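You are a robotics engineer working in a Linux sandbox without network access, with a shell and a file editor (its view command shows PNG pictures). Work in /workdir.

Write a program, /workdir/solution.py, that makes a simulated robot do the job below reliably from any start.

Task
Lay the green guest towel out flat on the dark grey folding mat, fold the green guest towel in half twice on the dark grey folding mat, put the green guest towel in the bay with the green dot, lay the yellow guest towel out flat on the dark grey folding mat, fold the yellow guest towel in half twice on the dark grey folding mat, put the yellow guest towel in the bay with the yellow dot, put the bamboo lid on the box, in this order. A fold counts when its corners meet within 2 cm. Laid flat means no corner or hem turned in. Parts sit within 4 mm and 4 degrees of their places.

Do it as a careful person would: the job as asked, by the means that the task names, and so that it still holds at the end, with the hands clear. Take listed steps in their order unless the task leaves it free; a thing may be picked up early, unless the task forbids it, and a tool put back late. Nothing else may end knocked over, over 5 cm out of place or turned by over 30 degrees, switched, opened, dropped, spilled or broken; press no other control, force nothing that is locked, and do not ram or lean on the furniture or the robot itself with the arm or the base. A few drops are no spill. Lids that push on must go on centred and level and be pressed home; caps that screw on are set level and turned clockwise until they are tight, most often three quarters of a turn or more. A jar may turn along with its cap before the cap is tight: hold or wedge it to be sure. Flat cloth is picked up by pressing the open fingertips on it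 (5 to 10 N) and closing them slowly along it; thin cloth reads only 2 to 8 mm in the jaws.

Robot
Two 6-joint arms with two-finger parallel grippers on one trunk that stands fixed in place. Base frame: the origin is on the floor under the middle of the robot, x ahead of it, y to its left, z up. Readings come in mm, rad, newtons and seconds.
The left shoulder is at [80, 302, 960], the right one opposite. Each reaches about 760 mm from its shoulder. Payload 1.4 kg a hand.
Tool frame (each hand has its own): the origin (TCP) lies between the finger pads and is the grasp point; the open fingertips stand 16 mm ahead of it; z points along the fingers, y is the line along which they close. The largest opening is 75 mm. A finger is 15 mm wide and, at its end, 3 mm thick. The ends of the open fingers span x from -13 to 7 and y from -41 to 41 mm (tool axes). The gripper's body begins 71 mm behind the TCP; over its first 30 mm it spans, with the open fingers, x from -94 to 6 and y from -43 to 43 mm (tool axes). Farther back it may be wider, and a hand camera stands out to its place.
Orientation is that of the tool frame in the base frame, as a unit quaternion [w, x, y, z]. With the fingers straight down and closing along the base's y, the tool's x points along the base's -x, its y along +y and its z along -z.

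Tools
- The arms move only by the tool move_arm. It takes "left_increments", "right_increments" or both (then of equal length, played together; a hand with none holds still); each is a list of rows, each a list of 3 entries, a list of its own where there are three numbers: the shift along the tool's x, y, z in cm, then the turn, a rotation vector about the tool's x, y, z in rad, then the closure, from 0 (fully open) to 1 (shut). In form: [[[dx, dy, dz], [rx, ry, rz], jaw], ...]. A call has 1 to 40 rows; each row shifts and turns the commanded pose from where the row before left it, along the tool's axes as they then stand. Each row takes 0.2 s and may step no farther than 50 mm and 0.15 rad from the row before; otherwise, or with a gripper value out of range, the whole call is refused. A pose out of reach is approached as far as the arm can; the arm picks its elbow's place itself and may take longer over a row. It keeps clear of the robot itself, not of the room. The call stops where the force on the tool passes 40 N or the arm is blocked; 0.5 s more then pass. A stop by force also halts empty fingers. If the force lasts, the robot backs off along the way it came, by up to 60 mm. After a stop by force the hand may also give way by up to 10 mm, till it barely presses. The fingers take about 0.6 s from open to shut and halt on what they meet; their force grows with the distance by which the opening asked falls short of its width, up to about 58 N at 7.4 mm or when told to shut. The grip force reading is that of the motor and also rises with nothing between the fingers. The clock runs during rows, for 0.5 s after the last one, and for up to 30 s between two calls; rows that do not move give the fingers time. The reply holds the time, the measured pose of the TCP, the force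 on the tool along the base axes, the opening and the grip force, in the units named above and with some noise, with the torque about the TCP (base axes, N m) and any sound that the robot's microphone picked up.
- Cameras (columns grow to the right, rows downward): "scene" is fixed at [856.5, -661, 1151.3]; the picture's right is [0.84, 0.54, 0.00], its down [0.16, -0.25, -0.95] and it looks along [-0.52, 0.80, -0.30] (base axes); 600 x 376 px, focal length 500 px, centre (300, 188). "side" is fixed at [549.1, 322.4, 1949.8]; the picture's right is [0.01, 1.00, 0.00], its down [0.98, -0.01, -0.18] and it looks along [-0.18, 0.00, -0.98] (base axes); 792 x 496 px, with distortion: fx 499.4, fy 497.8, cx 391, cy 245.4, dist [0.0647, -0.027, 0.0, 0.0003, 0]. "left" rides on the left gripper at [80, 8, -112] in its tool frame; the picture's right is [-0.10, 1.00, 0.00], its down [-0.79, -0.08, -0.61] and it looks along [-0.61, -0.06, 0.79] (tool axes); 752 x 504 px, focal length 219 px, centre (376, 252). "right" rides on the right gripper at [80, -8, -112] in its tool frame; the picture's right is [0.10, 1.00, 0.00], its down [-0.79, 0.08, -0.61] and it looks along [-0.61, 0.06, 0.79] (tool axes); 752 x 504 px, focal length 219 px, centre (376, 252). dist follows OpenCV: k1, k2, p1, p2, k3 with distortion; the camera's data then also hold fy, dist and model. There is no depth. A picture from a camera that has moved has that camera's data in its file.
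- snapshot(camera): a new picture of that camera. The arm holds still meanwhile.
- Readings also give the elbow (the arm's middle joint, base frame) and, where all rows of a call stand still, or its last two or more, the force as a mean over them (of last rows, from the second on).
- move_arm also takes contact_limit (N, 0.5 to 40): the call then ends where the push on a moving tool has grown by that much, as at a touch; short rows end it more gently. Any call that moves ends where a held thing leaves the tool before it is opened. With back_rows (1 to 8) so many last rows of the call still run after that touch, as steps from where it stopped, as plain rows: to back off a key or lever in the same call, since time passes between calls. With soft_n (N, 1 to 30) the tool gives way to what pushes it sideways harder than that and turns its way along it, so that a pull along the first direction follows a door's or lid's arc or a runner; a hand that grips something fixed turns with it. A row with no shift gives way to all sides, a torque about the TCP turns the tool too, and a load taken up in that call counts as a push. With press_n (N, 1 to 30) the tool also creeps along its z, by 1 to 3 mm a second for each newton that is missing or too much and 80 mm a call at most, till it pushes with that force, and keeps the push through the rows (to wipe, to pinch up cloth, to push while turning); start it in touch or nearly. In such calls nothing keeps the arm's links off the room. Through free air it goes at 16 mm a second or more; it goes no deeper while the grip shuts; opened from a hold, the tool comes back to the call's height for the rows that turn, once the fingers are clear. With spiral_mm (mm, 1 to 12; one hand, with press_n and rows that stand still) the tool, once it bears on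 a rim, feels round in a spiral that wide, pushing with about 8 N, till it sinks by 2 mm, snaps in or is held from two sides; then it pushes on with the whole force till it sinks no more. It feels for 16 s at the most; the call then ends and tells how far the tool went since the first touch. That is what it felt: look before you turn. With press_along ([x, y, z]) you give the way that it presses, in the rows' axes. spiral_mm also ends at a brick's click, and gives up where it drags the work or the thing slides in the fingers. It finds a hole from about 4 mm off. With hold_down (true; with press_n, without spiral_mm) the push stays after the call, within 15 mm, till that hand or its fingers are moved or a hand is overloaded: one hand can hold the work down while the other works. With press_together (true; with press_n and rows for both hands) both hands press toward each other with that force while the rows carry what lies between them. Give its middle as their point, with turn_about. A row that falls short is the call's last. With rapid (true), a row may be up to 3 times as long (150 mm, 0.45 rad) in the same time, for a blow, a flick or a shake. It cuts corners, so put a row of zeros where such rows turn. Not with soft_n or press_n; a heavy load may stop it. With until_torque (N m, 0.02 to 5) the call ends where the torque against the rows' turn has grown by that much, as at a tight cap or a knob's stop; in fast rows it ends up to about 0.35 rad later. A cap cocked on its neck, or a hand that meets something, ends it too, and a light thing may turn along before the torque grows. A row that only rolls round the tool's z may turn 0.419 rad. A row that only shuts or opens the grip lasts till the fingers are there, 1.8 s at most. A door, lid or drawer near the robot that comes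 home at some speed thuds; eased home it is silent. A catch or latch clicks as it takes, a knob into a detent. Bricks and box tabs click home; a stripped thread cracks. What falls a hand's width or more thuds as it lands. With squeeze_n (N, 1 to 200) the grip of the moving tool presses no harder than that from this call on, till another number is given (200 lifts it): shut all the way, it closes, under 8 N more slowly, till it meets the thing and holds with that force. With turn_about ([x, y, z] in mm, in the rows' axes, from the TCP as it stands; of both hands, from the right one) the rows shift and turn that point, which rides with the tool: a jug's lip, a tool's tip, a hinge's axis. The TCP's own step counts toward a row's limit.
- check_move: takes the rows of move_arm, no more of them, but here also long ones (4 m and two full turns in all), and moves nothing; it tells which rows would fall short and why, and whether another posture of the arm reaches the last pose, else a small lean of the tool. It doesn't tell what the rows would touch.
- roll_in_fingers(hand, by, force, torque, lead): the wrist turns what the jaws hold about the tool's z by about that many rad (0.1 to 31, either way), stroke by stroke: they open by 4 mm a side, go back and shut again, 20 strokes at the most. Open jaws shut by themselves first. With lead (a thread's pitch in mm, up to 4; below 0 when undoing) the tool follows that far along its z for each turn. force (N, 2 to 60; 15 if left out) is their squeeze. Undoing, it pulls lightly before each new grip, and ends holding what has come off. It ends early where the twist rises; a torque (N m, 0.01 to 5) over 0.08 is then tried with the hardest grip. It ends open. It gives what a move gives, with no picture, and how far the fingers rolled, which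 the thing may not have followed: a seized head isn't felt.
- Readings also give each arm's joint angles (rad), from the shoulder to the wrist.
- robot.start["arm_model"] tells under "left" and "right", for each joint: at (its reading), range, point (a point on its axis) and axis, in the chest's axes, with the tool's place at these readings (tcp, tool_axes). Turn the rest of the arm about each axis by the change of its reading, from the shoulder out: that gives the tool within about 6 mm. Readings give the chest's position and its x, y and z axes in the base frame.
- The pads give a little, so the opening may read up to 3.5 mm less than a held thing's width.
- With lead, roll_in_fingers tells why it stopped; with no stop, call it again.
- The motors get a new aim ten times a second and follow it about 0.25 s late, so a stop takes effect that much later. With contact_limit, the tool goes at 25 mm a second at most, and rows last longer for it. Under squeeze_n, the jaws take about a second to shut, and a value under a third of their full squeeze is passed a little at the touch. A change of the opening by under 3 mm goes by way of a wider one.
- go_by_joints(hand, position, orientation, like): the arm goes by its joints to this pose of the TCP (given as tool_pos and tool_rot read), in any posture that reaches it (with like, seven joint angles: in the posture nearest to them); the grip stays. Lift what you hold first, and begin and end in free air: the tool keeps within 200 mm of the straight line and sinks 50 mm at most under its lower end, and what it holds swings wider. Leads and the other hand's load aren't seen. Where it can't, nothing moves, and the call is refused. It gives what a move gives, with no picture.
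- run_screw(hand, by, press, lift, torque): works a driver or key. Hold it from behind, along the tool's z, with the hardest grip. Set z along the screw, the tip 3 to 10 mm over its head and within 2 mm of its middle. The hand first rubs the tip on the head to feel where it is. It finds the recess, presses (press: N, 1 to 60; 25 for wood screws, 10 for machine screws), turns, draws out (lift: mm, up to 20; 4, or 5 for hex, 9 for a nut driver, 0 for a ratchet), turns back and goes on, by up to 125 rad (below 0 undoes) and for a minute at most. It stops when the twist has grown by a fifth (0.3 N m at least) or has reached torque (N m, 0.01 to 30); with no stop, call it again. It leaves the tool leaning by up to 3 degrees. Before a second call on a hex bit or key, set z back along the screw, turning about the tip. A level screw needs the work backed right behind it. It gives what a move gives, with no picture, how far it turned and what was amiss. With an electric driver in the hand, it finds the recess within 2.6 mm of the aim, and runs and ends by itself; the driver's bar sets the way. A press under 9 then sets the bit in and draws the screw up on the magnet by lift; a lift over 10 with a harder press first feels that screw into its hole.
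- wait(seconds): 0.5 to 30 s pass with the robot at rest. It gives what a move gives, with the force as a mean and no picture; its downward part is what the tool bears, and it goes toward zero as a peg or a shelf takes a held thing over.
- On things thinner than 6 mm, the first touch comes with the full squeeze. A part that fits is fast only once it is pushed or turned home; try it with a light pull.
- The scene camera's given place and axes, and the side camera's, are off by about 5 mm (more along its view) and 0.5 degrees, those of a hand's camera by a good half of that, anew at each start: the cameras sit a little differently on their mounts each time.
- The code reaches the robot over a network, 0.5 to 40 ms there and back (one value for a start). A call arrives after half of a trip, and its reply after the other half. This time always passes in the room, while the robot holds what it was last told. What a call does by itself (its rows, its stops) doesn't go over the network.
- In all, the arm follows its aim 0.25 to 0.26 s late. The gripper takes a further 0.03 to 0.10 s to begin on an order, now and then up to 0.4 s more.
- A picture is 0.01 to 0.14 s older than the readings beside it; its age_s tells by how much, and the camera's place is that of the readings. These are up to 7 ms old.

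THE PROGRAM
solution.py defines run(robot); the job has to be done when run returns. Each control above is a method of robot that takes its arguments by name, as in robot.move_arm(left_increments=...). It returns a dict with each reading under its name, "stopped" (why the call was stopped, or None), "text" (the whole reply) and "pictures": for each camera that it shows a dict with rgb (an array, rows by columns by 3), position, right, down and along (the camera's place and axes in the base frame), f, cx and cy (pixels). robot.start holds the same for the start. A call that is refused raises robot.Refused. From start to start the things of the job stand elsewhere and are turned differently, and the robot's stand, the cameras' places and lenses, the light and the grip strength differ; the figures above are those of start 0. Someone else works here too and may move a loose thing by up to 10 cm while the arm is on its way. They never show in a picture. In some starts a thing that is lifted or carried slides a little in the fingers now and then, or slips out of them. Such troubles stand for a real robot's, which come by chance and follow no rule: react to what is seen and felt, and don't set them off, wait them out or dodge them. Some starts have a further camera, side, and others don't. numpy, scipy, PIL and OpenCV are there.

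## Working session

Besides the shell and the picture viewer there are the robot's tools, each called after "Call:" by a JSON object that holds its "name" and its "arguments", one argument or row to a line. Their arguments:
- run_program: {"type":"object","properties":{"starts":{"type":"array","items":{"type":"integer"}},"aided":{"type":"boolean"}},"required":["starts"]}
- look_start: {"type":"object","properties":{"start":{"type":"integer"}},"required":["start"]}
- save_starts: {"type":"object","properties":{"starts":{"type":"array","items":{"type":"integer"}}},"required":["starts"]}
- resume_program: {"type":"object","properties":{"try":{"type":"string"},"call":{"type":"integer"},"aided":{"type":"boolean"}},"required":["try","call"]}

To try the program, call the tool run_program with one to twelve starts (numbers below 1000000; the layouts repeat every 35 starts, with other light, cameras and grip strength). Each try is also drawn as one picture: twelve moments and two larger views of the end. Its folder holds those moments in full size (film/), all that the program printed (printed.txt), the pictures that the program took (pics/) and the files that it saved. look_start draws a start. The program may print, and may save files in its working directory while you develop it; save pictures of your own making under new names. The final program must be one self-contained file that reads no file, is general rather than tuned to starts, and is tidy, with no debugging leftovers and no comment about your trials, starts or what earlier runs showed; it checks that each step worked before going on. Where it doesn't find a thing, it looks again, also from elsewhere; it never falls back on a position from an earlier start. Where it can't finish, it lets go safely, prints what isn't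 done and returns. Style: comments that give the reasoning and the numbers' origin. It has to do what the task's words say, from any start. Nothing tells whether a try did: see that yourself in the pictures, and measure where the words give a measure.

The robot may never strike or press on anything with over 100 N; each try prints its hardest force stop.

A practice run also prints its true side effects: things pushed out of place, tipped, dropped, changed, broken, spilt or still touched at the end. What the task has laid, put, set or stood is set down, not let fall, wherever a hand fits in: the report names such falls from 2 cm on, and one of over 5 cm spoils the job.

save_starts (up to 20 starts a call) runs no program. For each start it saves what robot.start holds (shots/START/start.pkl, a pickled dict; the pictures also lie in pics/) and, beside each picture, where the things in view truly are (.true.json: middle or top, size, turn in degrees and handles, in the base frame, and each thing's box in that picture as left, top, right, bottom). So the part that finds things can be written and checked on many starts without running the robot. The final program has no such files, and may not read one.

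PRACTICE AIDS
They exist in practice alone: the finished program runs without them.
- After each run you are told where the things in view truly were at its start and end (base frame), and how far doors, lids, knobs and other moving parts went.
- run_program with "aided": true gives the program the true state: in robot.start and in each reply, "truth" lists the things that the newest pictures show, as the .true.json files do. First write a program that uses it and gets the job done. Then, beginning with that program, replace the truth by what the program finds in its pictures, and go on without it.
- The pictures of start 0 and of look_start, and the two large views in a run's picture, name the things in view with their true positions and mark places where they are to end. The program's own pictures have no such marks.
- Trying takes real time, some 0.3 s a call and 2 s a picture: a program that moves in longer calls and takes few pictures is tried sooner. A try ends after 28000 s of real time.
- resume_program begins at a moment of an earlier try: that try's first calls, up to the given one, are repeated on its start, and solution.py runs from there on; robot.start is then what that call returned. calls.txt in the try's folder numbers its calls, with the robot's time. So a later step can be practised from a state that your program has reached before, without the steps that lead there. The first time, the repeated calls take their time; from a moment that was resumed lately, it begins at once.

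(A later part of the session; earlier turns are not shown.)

```bash
cd /workdir && cat src/g_flat.py
```

```text
# ---------------------------------------------------------------------------------------------
# Laying a towel flat
# ---------------------------------------------------------------------------------------------

PINCH_WIDTH = 55.0      # surely raises a pleat that the pads can take
# The pleats of lower layers are lower, so the narrowest pinch that holds takes the top layer alone.
PEEL = dict(widths=(32.0, 41.0, PINCH_WIDTH), height=3.0, push=5.5)
HOLDING = 1.5           # shut jaws read less than this unless they hold cloth, which reads 2 mm or more
ROUNDS = 15             # looks at a towel in one try at laying it flat
ELBOW_ROOM = 55.0       # round a flat towel, for the fingertip that stands beside it in the second fold
STRETCH_MOST = 330.0    # the diagonal, less the two pinches
SPRING = 7.0            # mm by which the two arms stay behind their commands for each newton of pull between them
SPAN = 255.0            # the side of a flat towel's outline, which takes in the cloth's thickness


class Grip:
    """A place to pinch a towel: at a corner, or on a hem."""

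    def __init__(self, spot, inward, corner):
        self.spot, self.inward, self.corner = spot, inward, corner

    @classmethod
    def at_corner(cls, corner):
        """So far in that both open fingertips are on the cloth."""
        depth = np.clip(33 / np.tan(corner.angle / 2), 28, 55)
        return cls(corner.tip + depth * corner.inward, corner.inward, True)

    @classmethod
    def on_top(cls, tip, hems, end):
        """At the corner of a folded towel's top layer."""
        return cls(tip - 22 * (hems + end), -unit(hems + end), True)

    @classmethod
    def on_hem(cls, shape, index):
        inward = np.cross(UP, unit(shape.at(index + 6) - shape.at(index - 6)))
        return cls(shape.at(index) + 28 * inward, inward, False)


def grip_choices(shape):
    """Ways to take the towel up, each with the odds that it helps.

    Hung from two neighbouring corners a towel falls open. Hung from a corner and a point of its hem it
    shows two such corners when laid down, and hung from anywhere its lowest point is a corner.
    """
    choices = []
    count = len(shape.outline)
    for corner in shape.corners:
        grip = Grip.at_corner(corner)
        choices.append((0.06 * corner.odds + 0.002, [grip]))
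        for other in shape.corners:
            run = (other.index - corner.index) % count * SPACING
            if other is not corner and run < count * SPACING / 2 and 120 < dist(corner.tip, other.tip) < 1.1 * TOWEL:
                neighbours = 0.15 + 0.85 * np.exp(-((run - TOWEL) / (25 if run > TOWEL else 55)) ** 2)
                choices.append((corner.odds * other.odds * neighbours, [grip, Grip.at_corner(other)]))
        for way in (-1, 1):
            run = shape.hem(corner, way)
            # A straight hem of a side's length ends at the next corner, however rumpled that may look.
            choices += [(0.9 * corner.odds, [grip, Grip.at_corner(other)]) for other in shape.corners
                        if abs(wrap(corner.index + way * run - other.index, count)) < 16 and 205 < dist(corner.tip, other.tip) < 275]
            run = min(run, 100) - 6
            if run * SPACING > 90:
                choices.append((0.3 * corner.odds * ramp(run * SPACING, 30, 170), [grip, Grip.on_hem(shape, corner.index + way * run)]))
    return choices


def standing(stands, height, **rest):
    """stands: {arm: (spot, R)}. The waypoints with the fingertips this high over the spots."""
    return {arm: Way(touching(spot, R, height), R, **rest) for arm, (spot, R) in stands.items()}


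class Spreader(Watcher):
    """Pinches towels, hangs them from one hand or two, and lays them down."""

    random = np.random.default_rng(0)
    failed = ()         # the grips tried since a towel was last laid down

    def stances(self, arm, grip, leans=(0.15,)):
        """The ways in which a hand can stand on a grip: cost, yaw and orientation. A corner is best pinched across."""
        found = []
        for yaw in bearing(grip.inward) + np.arange(-6, 6) * np.pi / 6:
            if abs(wrap(yaw - arm.outward(grip.spot))) < 2:
                for lean in {level_lean(arm, grip.spot, yaw, self.blocks, PINCH_WIDTH, lean) for lean in leans} - {None}:
                    askew = abs(wrap(yaw - bearing(grip.inward), np.pi)) * grip.corner
                    found.append((0.6 * askew + 0.5 * abs(lean - 0.15), yaw, facing(yaw, lean)))
        return found

    def touch_down(self, stands, start, height, push):
        """Lower the hands from start until they bear on the cloth with push. Returns how high each one stands.

        Near its shoulder an arm is so stiff that a few unforeseen layers would make 40 N: so it goes in steps
        worth 12 N, and stays where the cloth holds it up.
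        """
        levels, going = dict.fromkeys(stands, start), list(stands)
        while going:
            for arm in going:
                levels[arm] = max(height, levels[arm] - 12 * arm.give())
            try:
                self.move({arm: standing(stands, levels[arm], push=push)[arm] for arm in going}, step=9, rest=1)
            except Trouble as trouble:
                # After a stop by force the hand barely presses: it takes up the push again where it is.
                self.note("touch", str(trouble))
                levels.update({arm: max(levels[arm], min(arm.tip[2] - TABLE - 2, levels[arm] + 12)) for arm in going})
                self.move({arm: standing(stands, levels[arm], push=push)[arm] for arm in going}, step=9, rest=1)
            held = {arm: arm.tip[2] - TABLE - 4 for arm in going}
            going = [arm for arm in going if levels[arm] > max(height, held[arm])]
            levels.update({arm: max(levels[arm], level) for arm, level in held.items()})
        return levels

    def pinch(self, stands, widths=(PINCH_WIDTH,), exact=False, height=0.0, push=PINCH_PUSH):
        """Press the open fingertips on the cloth, close them along it and lift a little. A hand that has caught nothing
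        tries again with the next of the widths. Returns where they touched."""
        def over(rise, **rest):
            return {arm: standing(empty, levels[arm] + rise, **rest)[arm] for arm in empty}

        self.reach(standing(stands, height + 70, width=widths[0]))
        for arm in stands:
            self.look(arm)          # calibrates the arm in this very posture
        start, empty, touched = height + (16 if exact else 30), stands, {}
        for width in widths:
            self.insist(standing(empty, start, width=width), step=30)
            self.settle(empty, 1.0 if exact else 4.0)
            levels = self.touch_down(empty, start, height, push)
            touched.update({arm: arm.tip for arm in empty})
            # A row that moves a little lasts 0.2 s; one that only shuts would wait for the fingers.
            self.insist(over(-0.3, width=0, push=push), over(0, width=0, push=push / 2), rows=6, rest=1)
            self.insist(over(12, push=0), rows=2)
            self.note("caught", width, [(arm.name[0], arm.width) for arm in empty])
            empty = {arm: stand for arm, stand in empty.items() if arm.width < HOLDING}
            if not empty:
                return touched
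        raise Slip("the fingers have not caught the towel")

    def insist(self, ways, instead=None, **options):
        """Move; cloth that shifts between the fingers can end a call, which is then made once more."""
        try:
            self.move(ways, **options)
        except Trouble as trouble:
            self.note("closing", str(trouble))
            self.move(instead or ways, **options)

    def check_hold(self, arms):
        if any(arm.width < HOLDING for arm in arms):
            raise Slip("the towel is not in the fingers")

    def release(self, arms, width=45.0):
        """Open, and draw the fingers back along themselves, then up."""
        self.move({arm: Way(width=width) for arm in arms}, rest=1)
        self.move({arm: [Way(p := arm.goal[0] - 35 * arm.goal[1][:, 2]), Way(p + 50 * UP)] for arm in arms}, step=30)

    def let_go(self):
        """After a mishap: lower what is still held onto the mat, open, and rise."""
        holding = [arm for arm in self.arms if arm.jaw > 0.9 and arm.width > HOLDING]
        for ways in ({arm: Way(at(arm.goal[0], min(arm.goal[0][2], TABLE + 45)), push=0) for arm in holding},
                     {arm: Way(width=PINCH_WIDTH, push=0) for arm in self.arms},
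                     {arm: Way(at(arm.goal[0] + 30 * unit(arm.goal[0] - self.other(arm).goal[0]), max(arm.goal[0][2], 870)))
                      for arm in self.arms}):
            with contextlib.suppress(Trouble):
                if ways:
                    self.move(ways, step=30, rest=1)

    def recover(self, trouble):
        """A towel that is not on the table may hang from either hand, unseen in front of the box."""
        self.note("trouble", str(trouble))
        for arm in self.arms if isinstance(trouble, Lost) else [trouble.arm] if isinstance(trouble, Snag) else []:
            with contextlib.suppress(Trouble):
                self.pull_off(arm)
            self.let_go()
        if not isinstance(trouble, (Lost, Snag)):
            self.let_go()

    def pull_off(self, caught):
        """Free a finger that a towel clings to: the other hand takes the hanging cloth and pulls it off.
        Where it takes it, and how the caught hand is turned, differs from try to try."""
        other = self.other(caught)
        top = self.work.point(-10, 0, 300)
        below = top - self.random.uniform(140, 190) * UP
        above, beside = facing(caught.outward(top), 0.8), facing(other.outward(top), 1.3)
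        self.reach({caught: Way(top - TIP * above[:, 2], above, 0), other: Way(below - 120 * at(beside[:, 2], 0), beside, OPEN)})
        self.move({other: Way(below + 10 * at(beside[:, 2], 0))}, step=25, rest=2)
        self.move({other: Way(width=0)}, rest=1)
        self.move({caught: Way(width=OPEN)})
        if other.width < HOLDING:
            return
        # Told to stand some 200 mm farther apart than the cloth allows, the arms pull with 30 N.
        left, turn = heading(self.work.yaw + np.pi / 2), self.random.uniform(0, 1.2)
        self.move({arm: Way(self.work.point(-10, 220 * arm.side, 170), tipped(facing(self.work.yaw - turn * arm.side), -arm.side * left, 0.9))
                   for arm in self.arms}, step=12, rest=1)
        self.move({arm: Way(p := self.work.point(-20, 125 * arm.side, 170), arm.downward(p)) for arm in self.arms})

    def pair(self, middle, yaw, apart, turns, roll=0.0):
        """Both hands with their fingertips to the left and right of middle, in a frame that faces along yaw.

        turns are the hands' yaws in that frame; roll leans them ahead. They lean apart as far as they need to.
        """
        frame = rot(UP * yaw)
        for tilt in np.arange(0.1, 0.85, 0.1):
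            ways = {}
            for arm in self.arms:
                tips = middle + frame[:, 1] * arm.side * apart / 2
                R = frame @ rot([0, -roll, 0]) @ rot([-arm.side * tilt, 0, 0]) @ facing(turns[arm])
                R = arm.leaned(tips - TIP * R[:, 2], R)
                ways[arm] = Way(tips - TIP * R[:, 2], R)
            if arms_gap(*(arm_balls(arm, way.p, way.R) for arm, way in ways.items())) > 8:
                return ways
        raise Trouble("the hands would be too close")

    def move_pair(self, poses, **options):
        self.move({arm: [ways[arm] for ways in poses] for arm in self.arms}, **options)

    def pair_options(self, grips):
        """The ways for both hands to take two grips so that the towel will hang untwisted, best first.

        Each holds: cost, the gap between the arms, the stands, the yaw of the pair of hands, the side of them
        on which the towel lies, and each hand's yaw in that frame when it pinches and when the towel hangs.
        """
        found = []
        for taken in (dict(zip(self.arms, grips)), dict(zip(self.arms, grips[::-1]))):
            yaw = bearing(taken[self.left].spot - taken[self.right].spot) - np.pi / 2
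            swing = wrap(self.work.yaw - yaw)
            if abs(swing) > 2.1:
                continue
            # The towel keeps its face up, so it will lie on that side of the hands on which it lies now.
            side = np.sign(sum(grip.inward for grip in grips) @ heading(yaw)) or 1
            options = {}
            for arm, grip in taken.items():
                inward = bearing(vec(side, -arm.side * grip.corner))
                options[arm] = []
                for cost, hand_yaw, R in self.stances(arm, grip, (0.15, 0.45, 0.7)):
                    ahead = arm.outward(self.work.point(0, 100 * arm.side)) - self.work.yaw
                    wanted = wrap(hand_yaw - bearing(grip.inward) + inward - ahead)
                    turn = np.clip(wanted, -1.45, 1.45)
                    options[arm].append((cost + abs(wanted - turn), arm_balls(arm, touching(grip.spot, R), R),
                                         (grip.spot, R), (hand_yaw - yaw, ahead + turn)))
            for left, right in itertools.product(*options.values()):
                stands, turns = (dict(zip(self.arms, values)) for values in zip(left[2:], right[2:]))
                found.append((left[0] + right[0] + 0.3 * abs(swing), arms_gap(left[1], right[1]), stands, yaw, side, turns))
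        return sorted(found, key=lambda option: option[0])

    def hoisting(self, stands, yaw, turns, top):
        """The poses by which both hands lift what they have pinched and bring it to top, side by side."""
        spots = [spot for spot, _ in stands.values()]
        middle, apart = at(np.mean(spots, 0), TABLE + 85), min(dist(*spots), 175)
        swing = wrap(self.work.yaw - yaw)
        poses = [standing(stands, 85, width=0, push=0)]
        for t in np.linspace(0, 1, 3 + int(abs(swing) / 0.35))[1:]:
            p = at(middle + (top - middle) * t, middle[2] + (top - middle)[2] * min(1, 1.6 * t))
            poses.append(self.pair(p, yaw + swing * t, apart,
                                   {arm: last + (1 - t) * wrap(first - last) for arm, (first, last) in turns.items()}))
        return poses

    def hang_from_two(self, grips, tug=0.0):
        """Pinch, lift, draw the towel taut between the hands and lay it over the work square; a hem that stays short is
        pulled with tug (N). Returns False if the hands cannot take these grips."""
        # What hangs below the fingers: a side less the pinch from two corners, else up to most of the diagonal.
        length = 205 if all(grip.corner for grip in grips) else 260
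        top = self.work.point(-20, 0, length + 45)
        least = 8
        for _, gap, stands, yaw, side, turns in self.pair_options(grips):
            if gap > least:
                with contextlib.suppress(Trouble):
                    poses = self.hoisting(stands, yaw, turns, top)
                    # Friction may leave each hand some 6 mm nearer to the other.
                    nearer = {arm: (spot + 6 * unit(stands[self.other(arm)][0] - spot), R) for arm, (spot, R) in stands.items()}
                    if self.route(standing(stands, 70, width=PINCH_WIDTH), [standing(nearer, 0, push=PINCH_PUSH)] + poses):
                        break
                self.note("refused", gap)
                least = max(least + 2, min(gap, 60) + 6)        # try one with more room
        else:
            return False
        self.pinch(stands, **PEEL)
        self.move_pair(poses, step=35)
        turns = {arm: last for arm, (_, last) in turns.items()}
        # The arms are soft: they stay behind their command once the cloth is taut.
        for apart in np.arange(dist(self.left.tip, self.right.tip) + 20, STRETCH_MOST + tug * SPRING, 20):
            self.move(self.pair(top, self.work.yaw, apart, turns), rest=1)
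            self.check_hold(self.arms)
            reached = dist(self.left.tip, self.right.tip)
            if apart - reached > 22 + tug * SPRING * (reached < 205):
                break
        self.note("taut", reached, apart, side)
        way = -side * heading(self.work.yaw)
        for shift in (0, 15, 30, 50):
            end = self.work.p + 97 * way + shift * unit(self.mat.p - self.work.p)
            poses = [self.pair(p, self.work.yaw, reached + 8, turns) for p in laying_path(end, way, length)]
            if self.allows({arm: [ways[arm] for ways in poses] + [Way(width=45)] for arm in self.arms}):
                break
        self.move_pair(poses, step=30)
        self.check_hold(self.arms)
        self.release(self.arms)
        return True

    def pinch_with_one(self, grips):
        """Pinch the first of these grips that a hand reaches, and return that arm; None if there is none."""
        for grip in grips:
            options = [(cost + dist(grip.spot, arm.foot) / 200 + 0.3 * abs(wrap(yaw - arm.outward(grip.spot))), arm, R)
                       for arm in self.arms for cost, yaw, R in self.stances(arm, grip)]
            for _, arm, R in sorted(options, key=lambda option: option[0])[:8]:
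                stands = {arm: (grip.spot, R)}
                if self.route(standing(stands, 70, width=PINCH_WIDTH), [standing(stands, 0, push=PINCH_PUSH)]):
                    self.pinch(stands, **PEEL)
                    return arm
        return None

    def trail(self, arm, end=None, way=None):
        """Lift what the hand holds and lay it out along way, so that a corner trails; by default across the work
        square toward the shoulder."""
        if end is None:
            way = -heading(self.work.yaw - arm.side * 0.9)
            end = self.work.p + 130 * way
        rise = 300 if self.box.covers(arm.tip) else 200
        path = [arm.nearer(p + TIP * UP, 1.1) for p in [at(arm.tip, TABLE + rise)] + laying_path(end, way, 310, slide=10)]
        self.move({arm: [Way(p, arm.downward(p)) for p in path]}, step=35)
        self.check_hold([arm])
        self.release([arm])

    def ranked(self, colour, choices, whim):
        """The choices of grips, best first. Near the other towel the fingers would take both, and what has just failed
        would fail again. whim varies the order, lest a round that leads nowhere repeat."""
        def odds(choice):
            crowded = any(self.apart_from_other(colour, grip.spot) < 45 for grip in choice[1])
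            again = sum(all(any(dist(grip.spot, old.spot) < 10 for old in grips) for grip in choice[1]) and len(grips) == len(choice[1])
                        for grips in self.failed)
            return choice[0] * self.random.lognormal(0, whim) * 0.01 ** (crowded + again)

        return [grips for _, grips in sorted(choices, key=odds, reverse=True)]

    def lay_out(self, grips):
        """Take the towel up by one grip or two and lay it down. False if they are out of reach."""
        self.note("choice", 0, [(g.spot, g.corner) for g in grips])
        if len(grips) == 2:
            return self.hang_from_two(grips)
        if arm := self.pinch_with_one(grips):
            self.trail(arm)
        return arm is not None

    def spread(self, colour, shape, whim, doubled):
        """One round of taking the towel up and laying it down; one that lies doubled, by one corner only."""
        choices = [choice for choice in grip_choices(shape) if len(choice[1]) == 1 or not doubled]
        for grips in self.ranked(colour, choices, whim):
            self.failed = (*self.failed, grips)
            if self.lay_out(grips):
                self.failed = ()
                return
        raise Trouble("no hand reaches the towel")

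    def drag(self, spot, shift, width=0.0, push=3.0):
        """Press the fingertips on the cloth and slide it along; open ones stand across the way."""
        stop = spot + shift + 10 * unit(shift)      # the hand trails its command by about a centimetre while it rubs
        options = [(dist(spot, arm.foot) / 200 + abs(lean) + (2 * abs(wrap(yaw - bearing(shift), np.pi)) if width else abs(turn)),
                    arm, facing(yaw, lean))
                   for arm in self.arms for turn in np.arange(-1.5, 1.6, 0.25) for yaw in [arm.outward(spot) + turn]
                   for lean in [level_lean(arm, stop, yaw, self.blocks, width)]
                   if lean is not None and can_stand(arm, touching(spot, facing(yaw, lean)), facing(yaw, lean), self.blocks, width, push)]
        for _, arm, R in sorted(options, key=lambda option: option[0])[:8]:
            stands = {arm: (spot, R)}
            if route := self.route(standing(stands, 70, width=width), [standing(stands, 0, push=push), standing({arm: (stop, R)}, 0)]):
                break
        else:
            raise Trouble("no hand reaches the towel")
        self.move(route, rest=1)
        self.move(standing(stands, 20), step=30)
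        self.settle([arm], 3.0)
        level = self.touch_down(stands, 20, 0, push)[arm]
        self.move({arm: Way(touching(stop, R, level))}, step=12, rest=1)
        self.move({arm: [Way(arm.goal[0] - 10 * unit(shift), push=0), Way(touching(spot + shift, R, 70))]}, step=30)

    def intrusion(self, margin):
        """The way out, and how deep each point of the waiting towel's outline is in the work square and this margin."""
        outline = self.outlines.get(self.waiting, np.zeros((0, 3)))
        away = -self.boxward(self.mat) * self.mat.R[:, 1]
        return away, (TOWEL / 2 + margin - (outline - self.work.p) @ away) * self.work.covers(outline, margin)

    def make_room(self, whim):
        """Get the waiting towel out of the way: slide it a little, or lay it out, long and narrow, along the mat's edge."""
        self.outlines.pop(self.waiting)
        try:
            shape = self.towel(self.waiting)
        except Lost:
            return                  # it lies under the other one
        away, depths = self.intrusion(ELBOW_ROOM)
        self.note("room", self.waiting, shape, depths.max())
        deepest = shape.outline[depths > depths.max() - 15].mean(0)
        if depths.max() > 45:
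            way = self.mat.R[:, 0] * -np.sign(self.mat.R[0, 0])
            end = self.mat.p + (MAT[1] - 75) * away + 150 * way
            while end[0] < 295:     # nearer than this, the hand would meet the robot
                end = end - 5 * way
            choices = [choice for choice in grip_choices(shape) if len(choice[1]) == 1]
            if arm := self.pinch_with_one([grip for grip, in self.ranked(self.waiting, choices, whim)]):
                self.trail(arm, end, way)
                self.places[self.waiting] = end - 130 * way
                self.outlines.pop(self.waiting)
                return
        if depths.max() > 0:
            self.drag(deepest + 30 * unit(away + unit(shape.middle - deepest)), away * min(depths.max() + 10, 70), OPEN)

    def smooth(self, shape, tips):
        """Slack shows as two corners being too near each other: draw out the corner that is most so."""
        short = slack(tips)
        spans = tips[:, None] - tips
        pulls = (spans * (short / np.maximum(np.linalg.norm(spans, axis=2), 1))[..., None]).sum(1)
        k = np.linalg.norm(pulls, axis=1).argmax()
        self.drag(tips[k] + 24 * unit(shape.middle - tips[k]), unit(pulls[k]) * (short[k].max() + 5))

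    def unpucker(self, shape, tips, tug):
        """Take the two corners of the shortest hem and pull it straight. False if they are out of reach."""
        k = np.linalg.norm(tips - np.roll(tips, 1, 0), axis=1).argmin()
        self.note("unpucker", tug)
        return self.hang_from_two([Grip(tip + 33 * inward, inward, True) for tip in tips[[k - 1, k]]
                                   for inward in [unit(shape.middle - tip)]], tug)

    def centre(self, shape, tips):
        """Slide an open towel into the work square if it is far from it, off the mat or too near the box; else False.
        One that lies askew is wider than the square, and goes so much farther in."""
        way = self.work.p - shape.middle
        corners, room = self.mat.local(tips + way)[:, :2], self.mat.half - 14
        way = way - self.mat.R[:, :2] @ (np.maximum(corners.max(0) - room, 0) + np.minimum(corners.min(0) + room, 0))
        if np.linalg.norm(way) < (65 if self.mat.covers(tips).all() and self.box.gap(tips) > 20 else 8):
            return False
        # Pulled by its leading edge, it stays flat.
        self.drag(shape.middle + 90 * unit(way), unit(way) * np.clip(np.linalg.norm(way), 20, 90), OPEN)
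        return True

    def lay_flat(self, colour):
        """Returns the corners of the flat towel."""
        areas, slacks, clearings, tugs = [], [], 0, itertools.cycle((8, 16, 25))
        for _ in range(ROUNDS):
            try:
                shape = self.towel(colour)
                tips = shape.square()
                self.note("shape", colour, shape, tips)
                margin = ELBOW_ROOM if tips is not None or not areas else 10
                if clearings < 5 and self.intrusion(margin)[1].max(initial=0) > 10:
                    clearings += 1
                    self.make_room(0.1 * clearings)
                    continue
                if tips is not None:
                    if self.centre(shape, tips):
                        continue
                    slacks.append(slack(tips).sum())
                    gaining = len(slacks) < 3 or slacks[-1] < 0.7 * slacks[-3]
                    if slack(tips).max() < (6 if gaining else 10):
                        return tips
                    if gaining:
                        self.smooth(shape, tips)
                        continue
                slacks, self.places[colour] = [], self.work.p
                if tips is not None and self.unpucker(shape, tips, next(tugs)):
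                    continue
                # Pinched through both layers, a towel that lies doubled is laid down doubled again and again.
                areas.append(shape.area / TOWEL ** 2)
                doubled = (len(areas) >= 3 and np.ptp(areas[-3:]) < 0.07 and areas[-1] < 0.7) or shape.folded()
                self.spread(colour, shape, min(0.06 * len(areas), 0.6), doubled)
            except Lost:
                raise
            except Trouble as trouble:
                self.recover(trouble)
        raise Trouble(f"the {colour} towel does not lie flat")


def slack(tips):
    """By how much each two of four corners are nearer to each other than those of a flat towel."""
    flat = SPAN * np.sqrt([np.roll((0, 1, 2, 1), k) for k in range(4)])
    return np.maximum(flat - np.linalg.norm(tips[:, None] - tips, axis=2), 0)


def laying_path(end, way, length, slide=35.0):
    """Fingertip places that lay down a cloth hanging by length. They follow an arc that sets out level, so the
    lower hem is dragged from the moment it meets the table and cannot curl under."""
    steps = ((-50, length + 25), (0, length), (0.3 * length, 0.9 * length), (0.6 * length, 0.72 * length),
             (0.9 * length, 0.44 * length), (length + slide / 2, 35), (length + slide, 12))
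    return [at(end + way * (x - length - slide), TABLE + z) for x, z in steps]
```

```bash
cd /workdir && cat src/h_fold.py
```

```text
# ---------------------------------------------------------------------------------------------
# Folding
# ---------------------------------------------------------------------------------------------

# A towel lifted along its middle line hangs in two equal halves, and is folded once it is laid down on
# one of them. Rows: how far short of the crest's place, the fingertips' height, the hand's roll. The long
# drag keeps the hems from curling under, and the roll turns the pinch the way the crest will lie.
FOLD_PATH = ((205, 130, 0.2), (175, 106, 0.3), (125, 86, 0.45), (75, 56, 0.7), (35, 28, 0.9), (0, 18, 0.9))
FIRST_BIAS = 7.0        # makes up for the hands landing some 4 mm short, and leaves the lower half a little longer
# Layers lie 6 mm apart, so in the second fold the outer one falls short by some 18 mm at the end that is turned.
# A slightly slanted first fold lets it stick out there beforehand, which shares that among the two ends.
FIRST_SLANT = 4.0

# The second fold turns one end of the strip over onto the other, which keeps its layers from slipping.
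# Rows: share of the way, the fingertips' height, share of the roll.
TURN_PATH = ((0.12, 60, 0.5), (0.35, 95, 1.5), (0.55, 100, 2.1), (0.75, 78, 2.0), (0.95, 45, 1.5), (1, 30, 1))
TURN_ROLL = 0.55
END_WIDTH = 56.0
END_FLAP = 39.0         # from the end to the inner fingertip: a shorter flap slips out, a longer one stays bent back
END_DEPTH = 45.0        # from the hems, whose corners matter; the creased side follows by itself
END_TILT = 0.2          # with one fingertip on the layers, this brings the other one down onto the mat
END_EXTRA = 11.5        # the turned end goes this much beyond its place: it falls back when let go, and again in the bay
END_ROOM = 44.0         # between the strip and the box, for the fingers to leave the turned end
# Measured along the way of the turn and toward the hems: how far the pinch draws the resting end along, and how far
# the inner layer's corner comes to lie from the outer one's.
END_DRAWN, END_STAGGER = vec(-21.5, 5.3), vec(17, 0)
LAYER = 6.0             # height of one layer


class Folder(Spreader):
    """Folds a flat towel in half twice."""

    def __init__(self, robot):
        super().__init__(robot)
        self.tolerance = 0.0        # how far apart the corners may be found in the present try
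        self.refused = 0            # strips in a row
        self.aims = dict.fromkeys(self.arms, FIRST_BIAS)        # how far beyond the middle of its side each hand pinches

    def first_fold(self, colour, tips):
        """Each hand takes the middle of a side; the crest is laid toward the robot. Returns the side (1: left) toward
        which the second fold is to go."""
        middles = (tips + np.roll(tips, -1, 0)) / 2
        options = []
        for k in range(4):
            across = unit(middles[k] - middles[k - 2])
            ahead = np.cross(across, UP)
            stands = {}
            for arm, edge in zip(self.arms, (middles[k], middles[k - 2])):
                spot = edge - 22 * arm.side * across + self.aims[arm] * ahead
                yaw = bearing(-arm.side * across)
                lean = level_lean(arm, spot, yaw, self.blocks, PINCH_WIDTH, 0.3)
                if lean is not None:
                    stands[arm] = spot, facing(yaw, lean)
            if len(stands) == 2:
                options.append((wrap(self.work.yaw - bearing(ahead)), stands))
        for swing, stands in sorted(options, key=lambda option: abs(option[0])):
            crest, poses = self.doubling(stands, swing)
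            if poses:
                break
        else:
            raise Trouble("the hands do not reach the towel's sides")
        strip, side = self.strip_at(crest), self.boxward(self.work)
        if stand := self.end_stand(colour, strip, side):
            side = stand[0].side
        slant = FIRST_SLANT * side * heading(self.work.yaw - swing)
        stands = {arm: (spot + arm.side * slant, R) for arm, (spot, R) in stands.items()}
        self.pinch(stands, exact=True)
        self.note("pinched", stands)
        self.move_pair(poses, step=25)
        self.check_hold(stands)
        # Drawn out level, the lower fingers do not lift the crest again.
        self.move({arm: Way(width=35) for arm in stands}, rest=1)
        self.move({arm: Way(arm.goal[0] - 25 * heading(self.work.yaw) + 4 * UP) for arm in stands}, step=12)
        self.move({arm: [Way(p := arm.goal[0] - 15 * arm.goal[1][:, 2]), Way(p + 50 * UP)] for arm in stands}, step=30)
        self.places[colour] = strip.p
        return side

    def strip_at(self, crest):
        return Block(crest + TOWEL / 4 * heading(self.work.yaw), self.work.yaw, (TOWEL / 4, SPAN / 2), TABLE)

    def correct_aims(self, strip, ends, side):
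        """Each hand misses by much the same from fold to fold. A pinch 1 mm farther on shortens the upper half by 2 mm
        at that end; 0.7 of what exceeds the scatter of 3 mm is made up for."""
        for arm in self.arms:
            upper, lower = ends[arm.side]
            miss = (upper - lower) @ strip.R[:, 0] + 2 * (1 + FIRST_SLANT * side * arm.side)
            self.aims[arm] = np.clip(self.aims[arm] + 0.35 * (miss - np.clip(miss, -3, 3)), FIRST_BIAS - 10, FIRST_BIAS + 10)
        self.note("aims", *map(float, self.aims.values()))

    def find_strip(self, colour):
        """The strip, x to its hems, and for its left (1) and right (-1) end the corners of its upper and lower half."""
        shape = self.towel(colour, close=True)
        strip, filled = shape.rectangle(self.work.yaw)
        self.note("folded", colour, 1, shape, strip, filled)
        if abs(strip.half[0] * 2 - 135) > 20 or abs(strip.half[1] * 2 - 258) > 20 or abs(filled - 1) > 0.1:
            raise Trouble("the first fold is not even")
        hems, left, ends = strip.R[:, 0], strip.R[:, 1], {}
        for side in (1, -1):
            upper, *tips = self.open_corners(colour, strip.point(*strip.half * (1, side), 2 * LAYER), hems, side * left, LAYER)
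            ends[side] = np.array([upper, max(tips, key=lambda tip: dist(tip, upper))])
            self.note("apart", dist(*ends[side]), 0)
        # A shift of the upper half along the strip shows only at the end that it uncovers.
        shift = sum(side * min(side * (upper - lower) @ left, 0) for side, (upper, lower) in ends.items())
        for upper, lower in ends.values():
            lower += ((upper - lower) @ left - shift) * left
        return strip, ends

    def outer_corner(self, colour, view, near, outward, layers):
        """The corner of the towel's outline that points outward near that place; the place itself if none is seen."""
        with contextlib.suppress(Trouble):
            shape = towel_shape([view], colour, Block(near, self.work.yaw, (130, 130), TABLE), self.blocks, 5 * layers)
            for corner in shape.corners:
                if dist(corner.tip, near) < 25 and corner.inward @ unit(outward) < -0.85 and not corner.hidden:
                    return corner.tip
        return near

    def doubling(self, stands, swing):
        """The place for the crest, as near to that in the work square as the rolled hands have room, and the poses
        that lift the cloth at the stands, turn it by swing and lay it down there. No poses if there is no room."""
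        middle = np.mean([spot for spot, _ in stands.values()], 0)
        way, turn = -heading(self.work.yaw), rot(UP * swing)
        wanted = self.work.p + 100 * way
        while wanted[0] < 375:      # the rolled hands need this much room behind them
            wanted = wanted - 5 * way

        def laying(crest, short, height, roll):
            return standing({arm: (crest - short * way + turn @ (spot - middle), tipped(turn @ R, -way, roll))
                             for arm, (spot, R) in stands.items()}, height)

        def has_room(crest):
            return all(can_stand(arm, end.p - back * end.R[:, 2], end.R, self.blocks, OPEN)
                       for short in (0, -25) for arm, end in laying(crest, short, *FOLD_PATH[-1][1:]).items()
                       for back in (0, 15))

        def cost(crest):
            return dist(crest, wanted) + 10 * max(0, END_ROOM - self.box.gap(self.strip_at(crest).corners()))

        crests = [wanted - short * way + beside * np.cross(UP, way) for short in range(0, 131, 10) for beside in range(-90, 91, 10)]
        for crest in itertools.islice(filter(has_room, sorted(crests, key=cost)), 0, 30, 5):
            poses = [standing(stands, 125, width=0, push=0)] + [laying(crest, *row) for row in FOLD_PATH]
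            if self.route(standing(stands, 70, width=PINCH_WIDTH), [standing(stands, 0, push=PINCH_PUSH)] + poses):
                return crest, poses
        return wanted, None

    def end_stand(self, colour, strip, side):
        """The hand that turns an end of the strip, by choice that of this side, its stand there and its orientation before
        it is tipped; None if neither can. Each hand can only turn the far end toward its own side: the other way round
        its wrist would have to lean too much."""
        options = []
        for arm in self.arms:
            way = arm.side * strip.R[:, 1]
            spot = strip.point(strip.half[0] - END_DEPTH, 0) + (END_FLAP - END_WIDTH / 2 - strip.half[1]) * way
            crowded = self.apart_from_other(colour, spot - END_WIDTH / 2 * way) < 20
            for lean in {level_lean(arm, spot, strip.yaw, self.blocks, END_WIDTH, lean) for lean in (0, 0.3, 0.6)} - {None}:
                options.append((abs(lean) + 3 * crowded + 2 * (arm.side != side), arm, way, spot, facing(strip.yaw, lean)))
        for _, arm, way, spot, R in sorted(options, key=lambda option: option[0]):
            stands = {arm: (spot, tipped(R, way, END_TILT))}
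            over, away = turning(spot, spot + (2 * strip.half[1] - 2 * END_FLAP + END_EXTRA + 2) * way, R)
            if self.route(standing(stands, 70, width=END_WIDTH),
                          [standing(stands, 0, push=PINCH_PUSH)] + [{arm: pose} for pose in over + away]):
                return arm, stands, R
        return None

    def slide(self, colour, block, serves):
        """Slide a folded towel to the nearest place on the mat that serves."""
        shifts = sorted((self.mat.R @ vec(x, y, 0) for x in range(-120, 121, 30) for y in range(-120, 121, 30)), key=np.linalg.norm)
        for shift in shifts[1:]:
            there = Block(block.p + shift, block.yaw, block.half, TABLE)
            if self.mat.covers(there.corners()).all() and self.apart_from_other(colour, there.p) > 100 and serves(there):
                self.note("slide", shift)
                edge = 1 / np.abs(block.local(block.p + unit(shift))[:2] / block.half).max()
                self.drag(block.p + (edge - 45) * unit(shift), shift + 10 * unit(shift), 50, 5)
                self.places[colour] = there.p
                return
        raise Trouble("the hands cannot work on the folded towel anywhere near")

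    def second_fold(self, colour, strip, ends, arm, stands, R):
        """One hand pinches an end of the strip, one fingertip on it and one beyond it, and lays it on the other end.
        Returns the stack, x to its hems, and the direction of its open end."""
        way, hems = axes = np.array([arm.side * strip.R[:, 1], strip.R[:, 0]])
        touched = self.pinch(stands, [END_WIDTH], exact=True, height=3, push=8)[arm]
        if arm.width < 5:       # the doubled flap is four thicknesses of 2 mm
            raise Slip("the end of the strip is not wholly in the fingers")
        # The inner fingertip has drawn the whole strip along with it, and lifts the flap between it and the end.
        flap, beside = axes @ (touched - ends[-arm.side].mean(0)) + (END_WIDTH / 2, 0)
        resting = ends[arm.side] + END_DRAWN @ axes
        # The more the hand leans, the farther short of the hems the flap falls.
        offset = vec(END_EXTRA - flap, beside + 20 * (R[:, 2] @ hems - 0.3)) @ axes
        start = arm.tip
        self.move({arm: turning(start, resting.mean(0) + offset, R)[0][:-2]}, step=20, rest=1)
        outer = max(resting, key=lambda tip: tip @ way)
        resting = resting + ((self.outer_corner(colour, self.look(arm), outer, way + hems, 2) - outer) @ way) * way
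        over, away = turning(start, resting.mean(0) + offset, R)
        self.note("stage", "top", arm, way, hems, resting.mean(0), outer)
        self.move({arm: over[-2:]}, step=20)
        self.settle([arm], 2.5)
        self.check_hold([arm])
        self.note("end", arm, way, flap, arm.tip - touched)
        self.move({arm: away[0]}, rest=1)
        self.move({arm: away[1:]}, step=11)
        self.places[colour] = strip.p + TOWEL / 5 * way
        stack, way = self.find_stack(colour, strip.yaw, way)
        corner = at(stack.point(stack.half[0] - 3, 0) + stack.half[1] * way, TABLE + 4.3 * LAYER)
        corners = self.open_corners(colour, corner, stack.R[:, 0], way, 2 * LAYER)
        self.note("resting", resting)
        # The resting corners may be hidden now; where they are reckoned to lie is good to about 3 mm.
        apart = farthest([*corners, *(tip + 3 * unit(at(corners.mean(0) - tip, 0)) for tip in resting)])
        self.note("apart", apart, self.tolerance)
        if apart > self.tolerance:
            raise Uneven(apart, [Grip.on_top(corners[0], stack.R[:, 0], way)])
        return stack, way

    def find_stack(self, colour, yaw, way):
        shape = self.towel(colour, close=True)
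        stack, filled = shape.rectangle(yaw)
        way = stack.R[:, 1] * np.sign(stack.R[:, 1] @ way)
        self.note("folded", colour, 2, shape, stack, filled)
        self.note("layers", colour, stack.R[:, 0], way, "F2")
        if np.abs(stack.half * 2 - 131).max() > 25 or abs(filled - 1) > 0.14:
            raise Trouble("the second fold is not even")
        return stack, way

    def open_corners(self, colour, corner, hems, end, drop):
        """The corners that show near that one, of which the lower ones lie by about drop below it. From a little
        outside, each layer's edge shows as a dark band; where that is out of reach, it is looked at from farther in."""
        boxed = self.box.covers(corner)
        for outward, height in itertools.product((12, 0, -20, -45), (215, 190) if boxed else (175,)):
            with contextlib.suppress(Trouble):
                view = self.peer(corner - 10 * (hems + end), (outward + 10) * (hems + end), height)
                self.note("closeup", colour, corner, hems, end, boxed, drop, outward)
                corners = Closeup(view, colour, corner, hems, end, boxed).corners(drop)
                self.note("corners", corners)
                return corners
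        raise Trouble("the folded towel's corners cannot be made out")

    def fold_twice(self, colour, tips):
        """Returns the stack, x to its hems, and the direction of its open end. A strip that would make an uneven stack
        is refused at once, while it is still easy to open; the more have been refused in a row, the less is asked."""
        side = self.first_fold(colour, tips)
        for attempt in range(4):
            strip, ends = self.find_strip(colour)
            if not attempt:
                self.correct_aims(strip, ends, side)
            stand = self.end_stand(colour, strip, side)
            if stand is None:
                self.slide(colour, strip, lambda there: self.end_stand(colour, there, side))
                continue
            apart = unevenness(strip, ends, stand[0].side)
            self.note("strip", strip, ends, stand[0].side, apart)
            if apart > self.tolerance - max(2.3 - self.refused, 0):
                self.refused += 1
                raise Uneven(apart, [Grip.on_top(upper, strip.R[:, 0], end * strip.R[:, 1]) for end, (upper, _) in ends.items()])
            try:
                self.refused = 0
                return self.second_fold(colour, strip, ends, *stand)
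            except Slip as slip:
                self.recover(slip)
        raise Trouble("the fingers do not catch the end of the strip")


def unevenness(strip, ends, side):
    """How far apart the two corners of either end will lie after the second fold; side is the end that will rest."""
    resting, turned = ((upper - lower) @ np.c_[side * strip.R[:, 1], strip.R[:, 0]] for upper, lower in (ends[side], ends[-side]))
    return max(np.linalg.norm(resting), np.linalg.norm(END_STAGGER + turned * (-0.8, 0.8)))     # the layers slip as they turn


def turning(start, end, R):
    """The waypoints that carry a pinched end from start over to end, and those that then draw the fingers out of it."""
    way = unit(at(end - start, 0))

    def pose(spot, height, roll, width):
        rolled = tipped(R, -way, roll * TURN_ROLL)
        return Way(touching(spot, rolled, height), rolled, width, 0)

    return ([pose(start + (end - start) * share, height, roll, 0) for share, height, roll in TURN_PATH],
            [pose(end + beyond * way, height, roll, 40) for beyond, height, roll in ((0, 30, 1), (32, 44, 0.7), (70, 64, 0.4), (73, 105, 0))])
```

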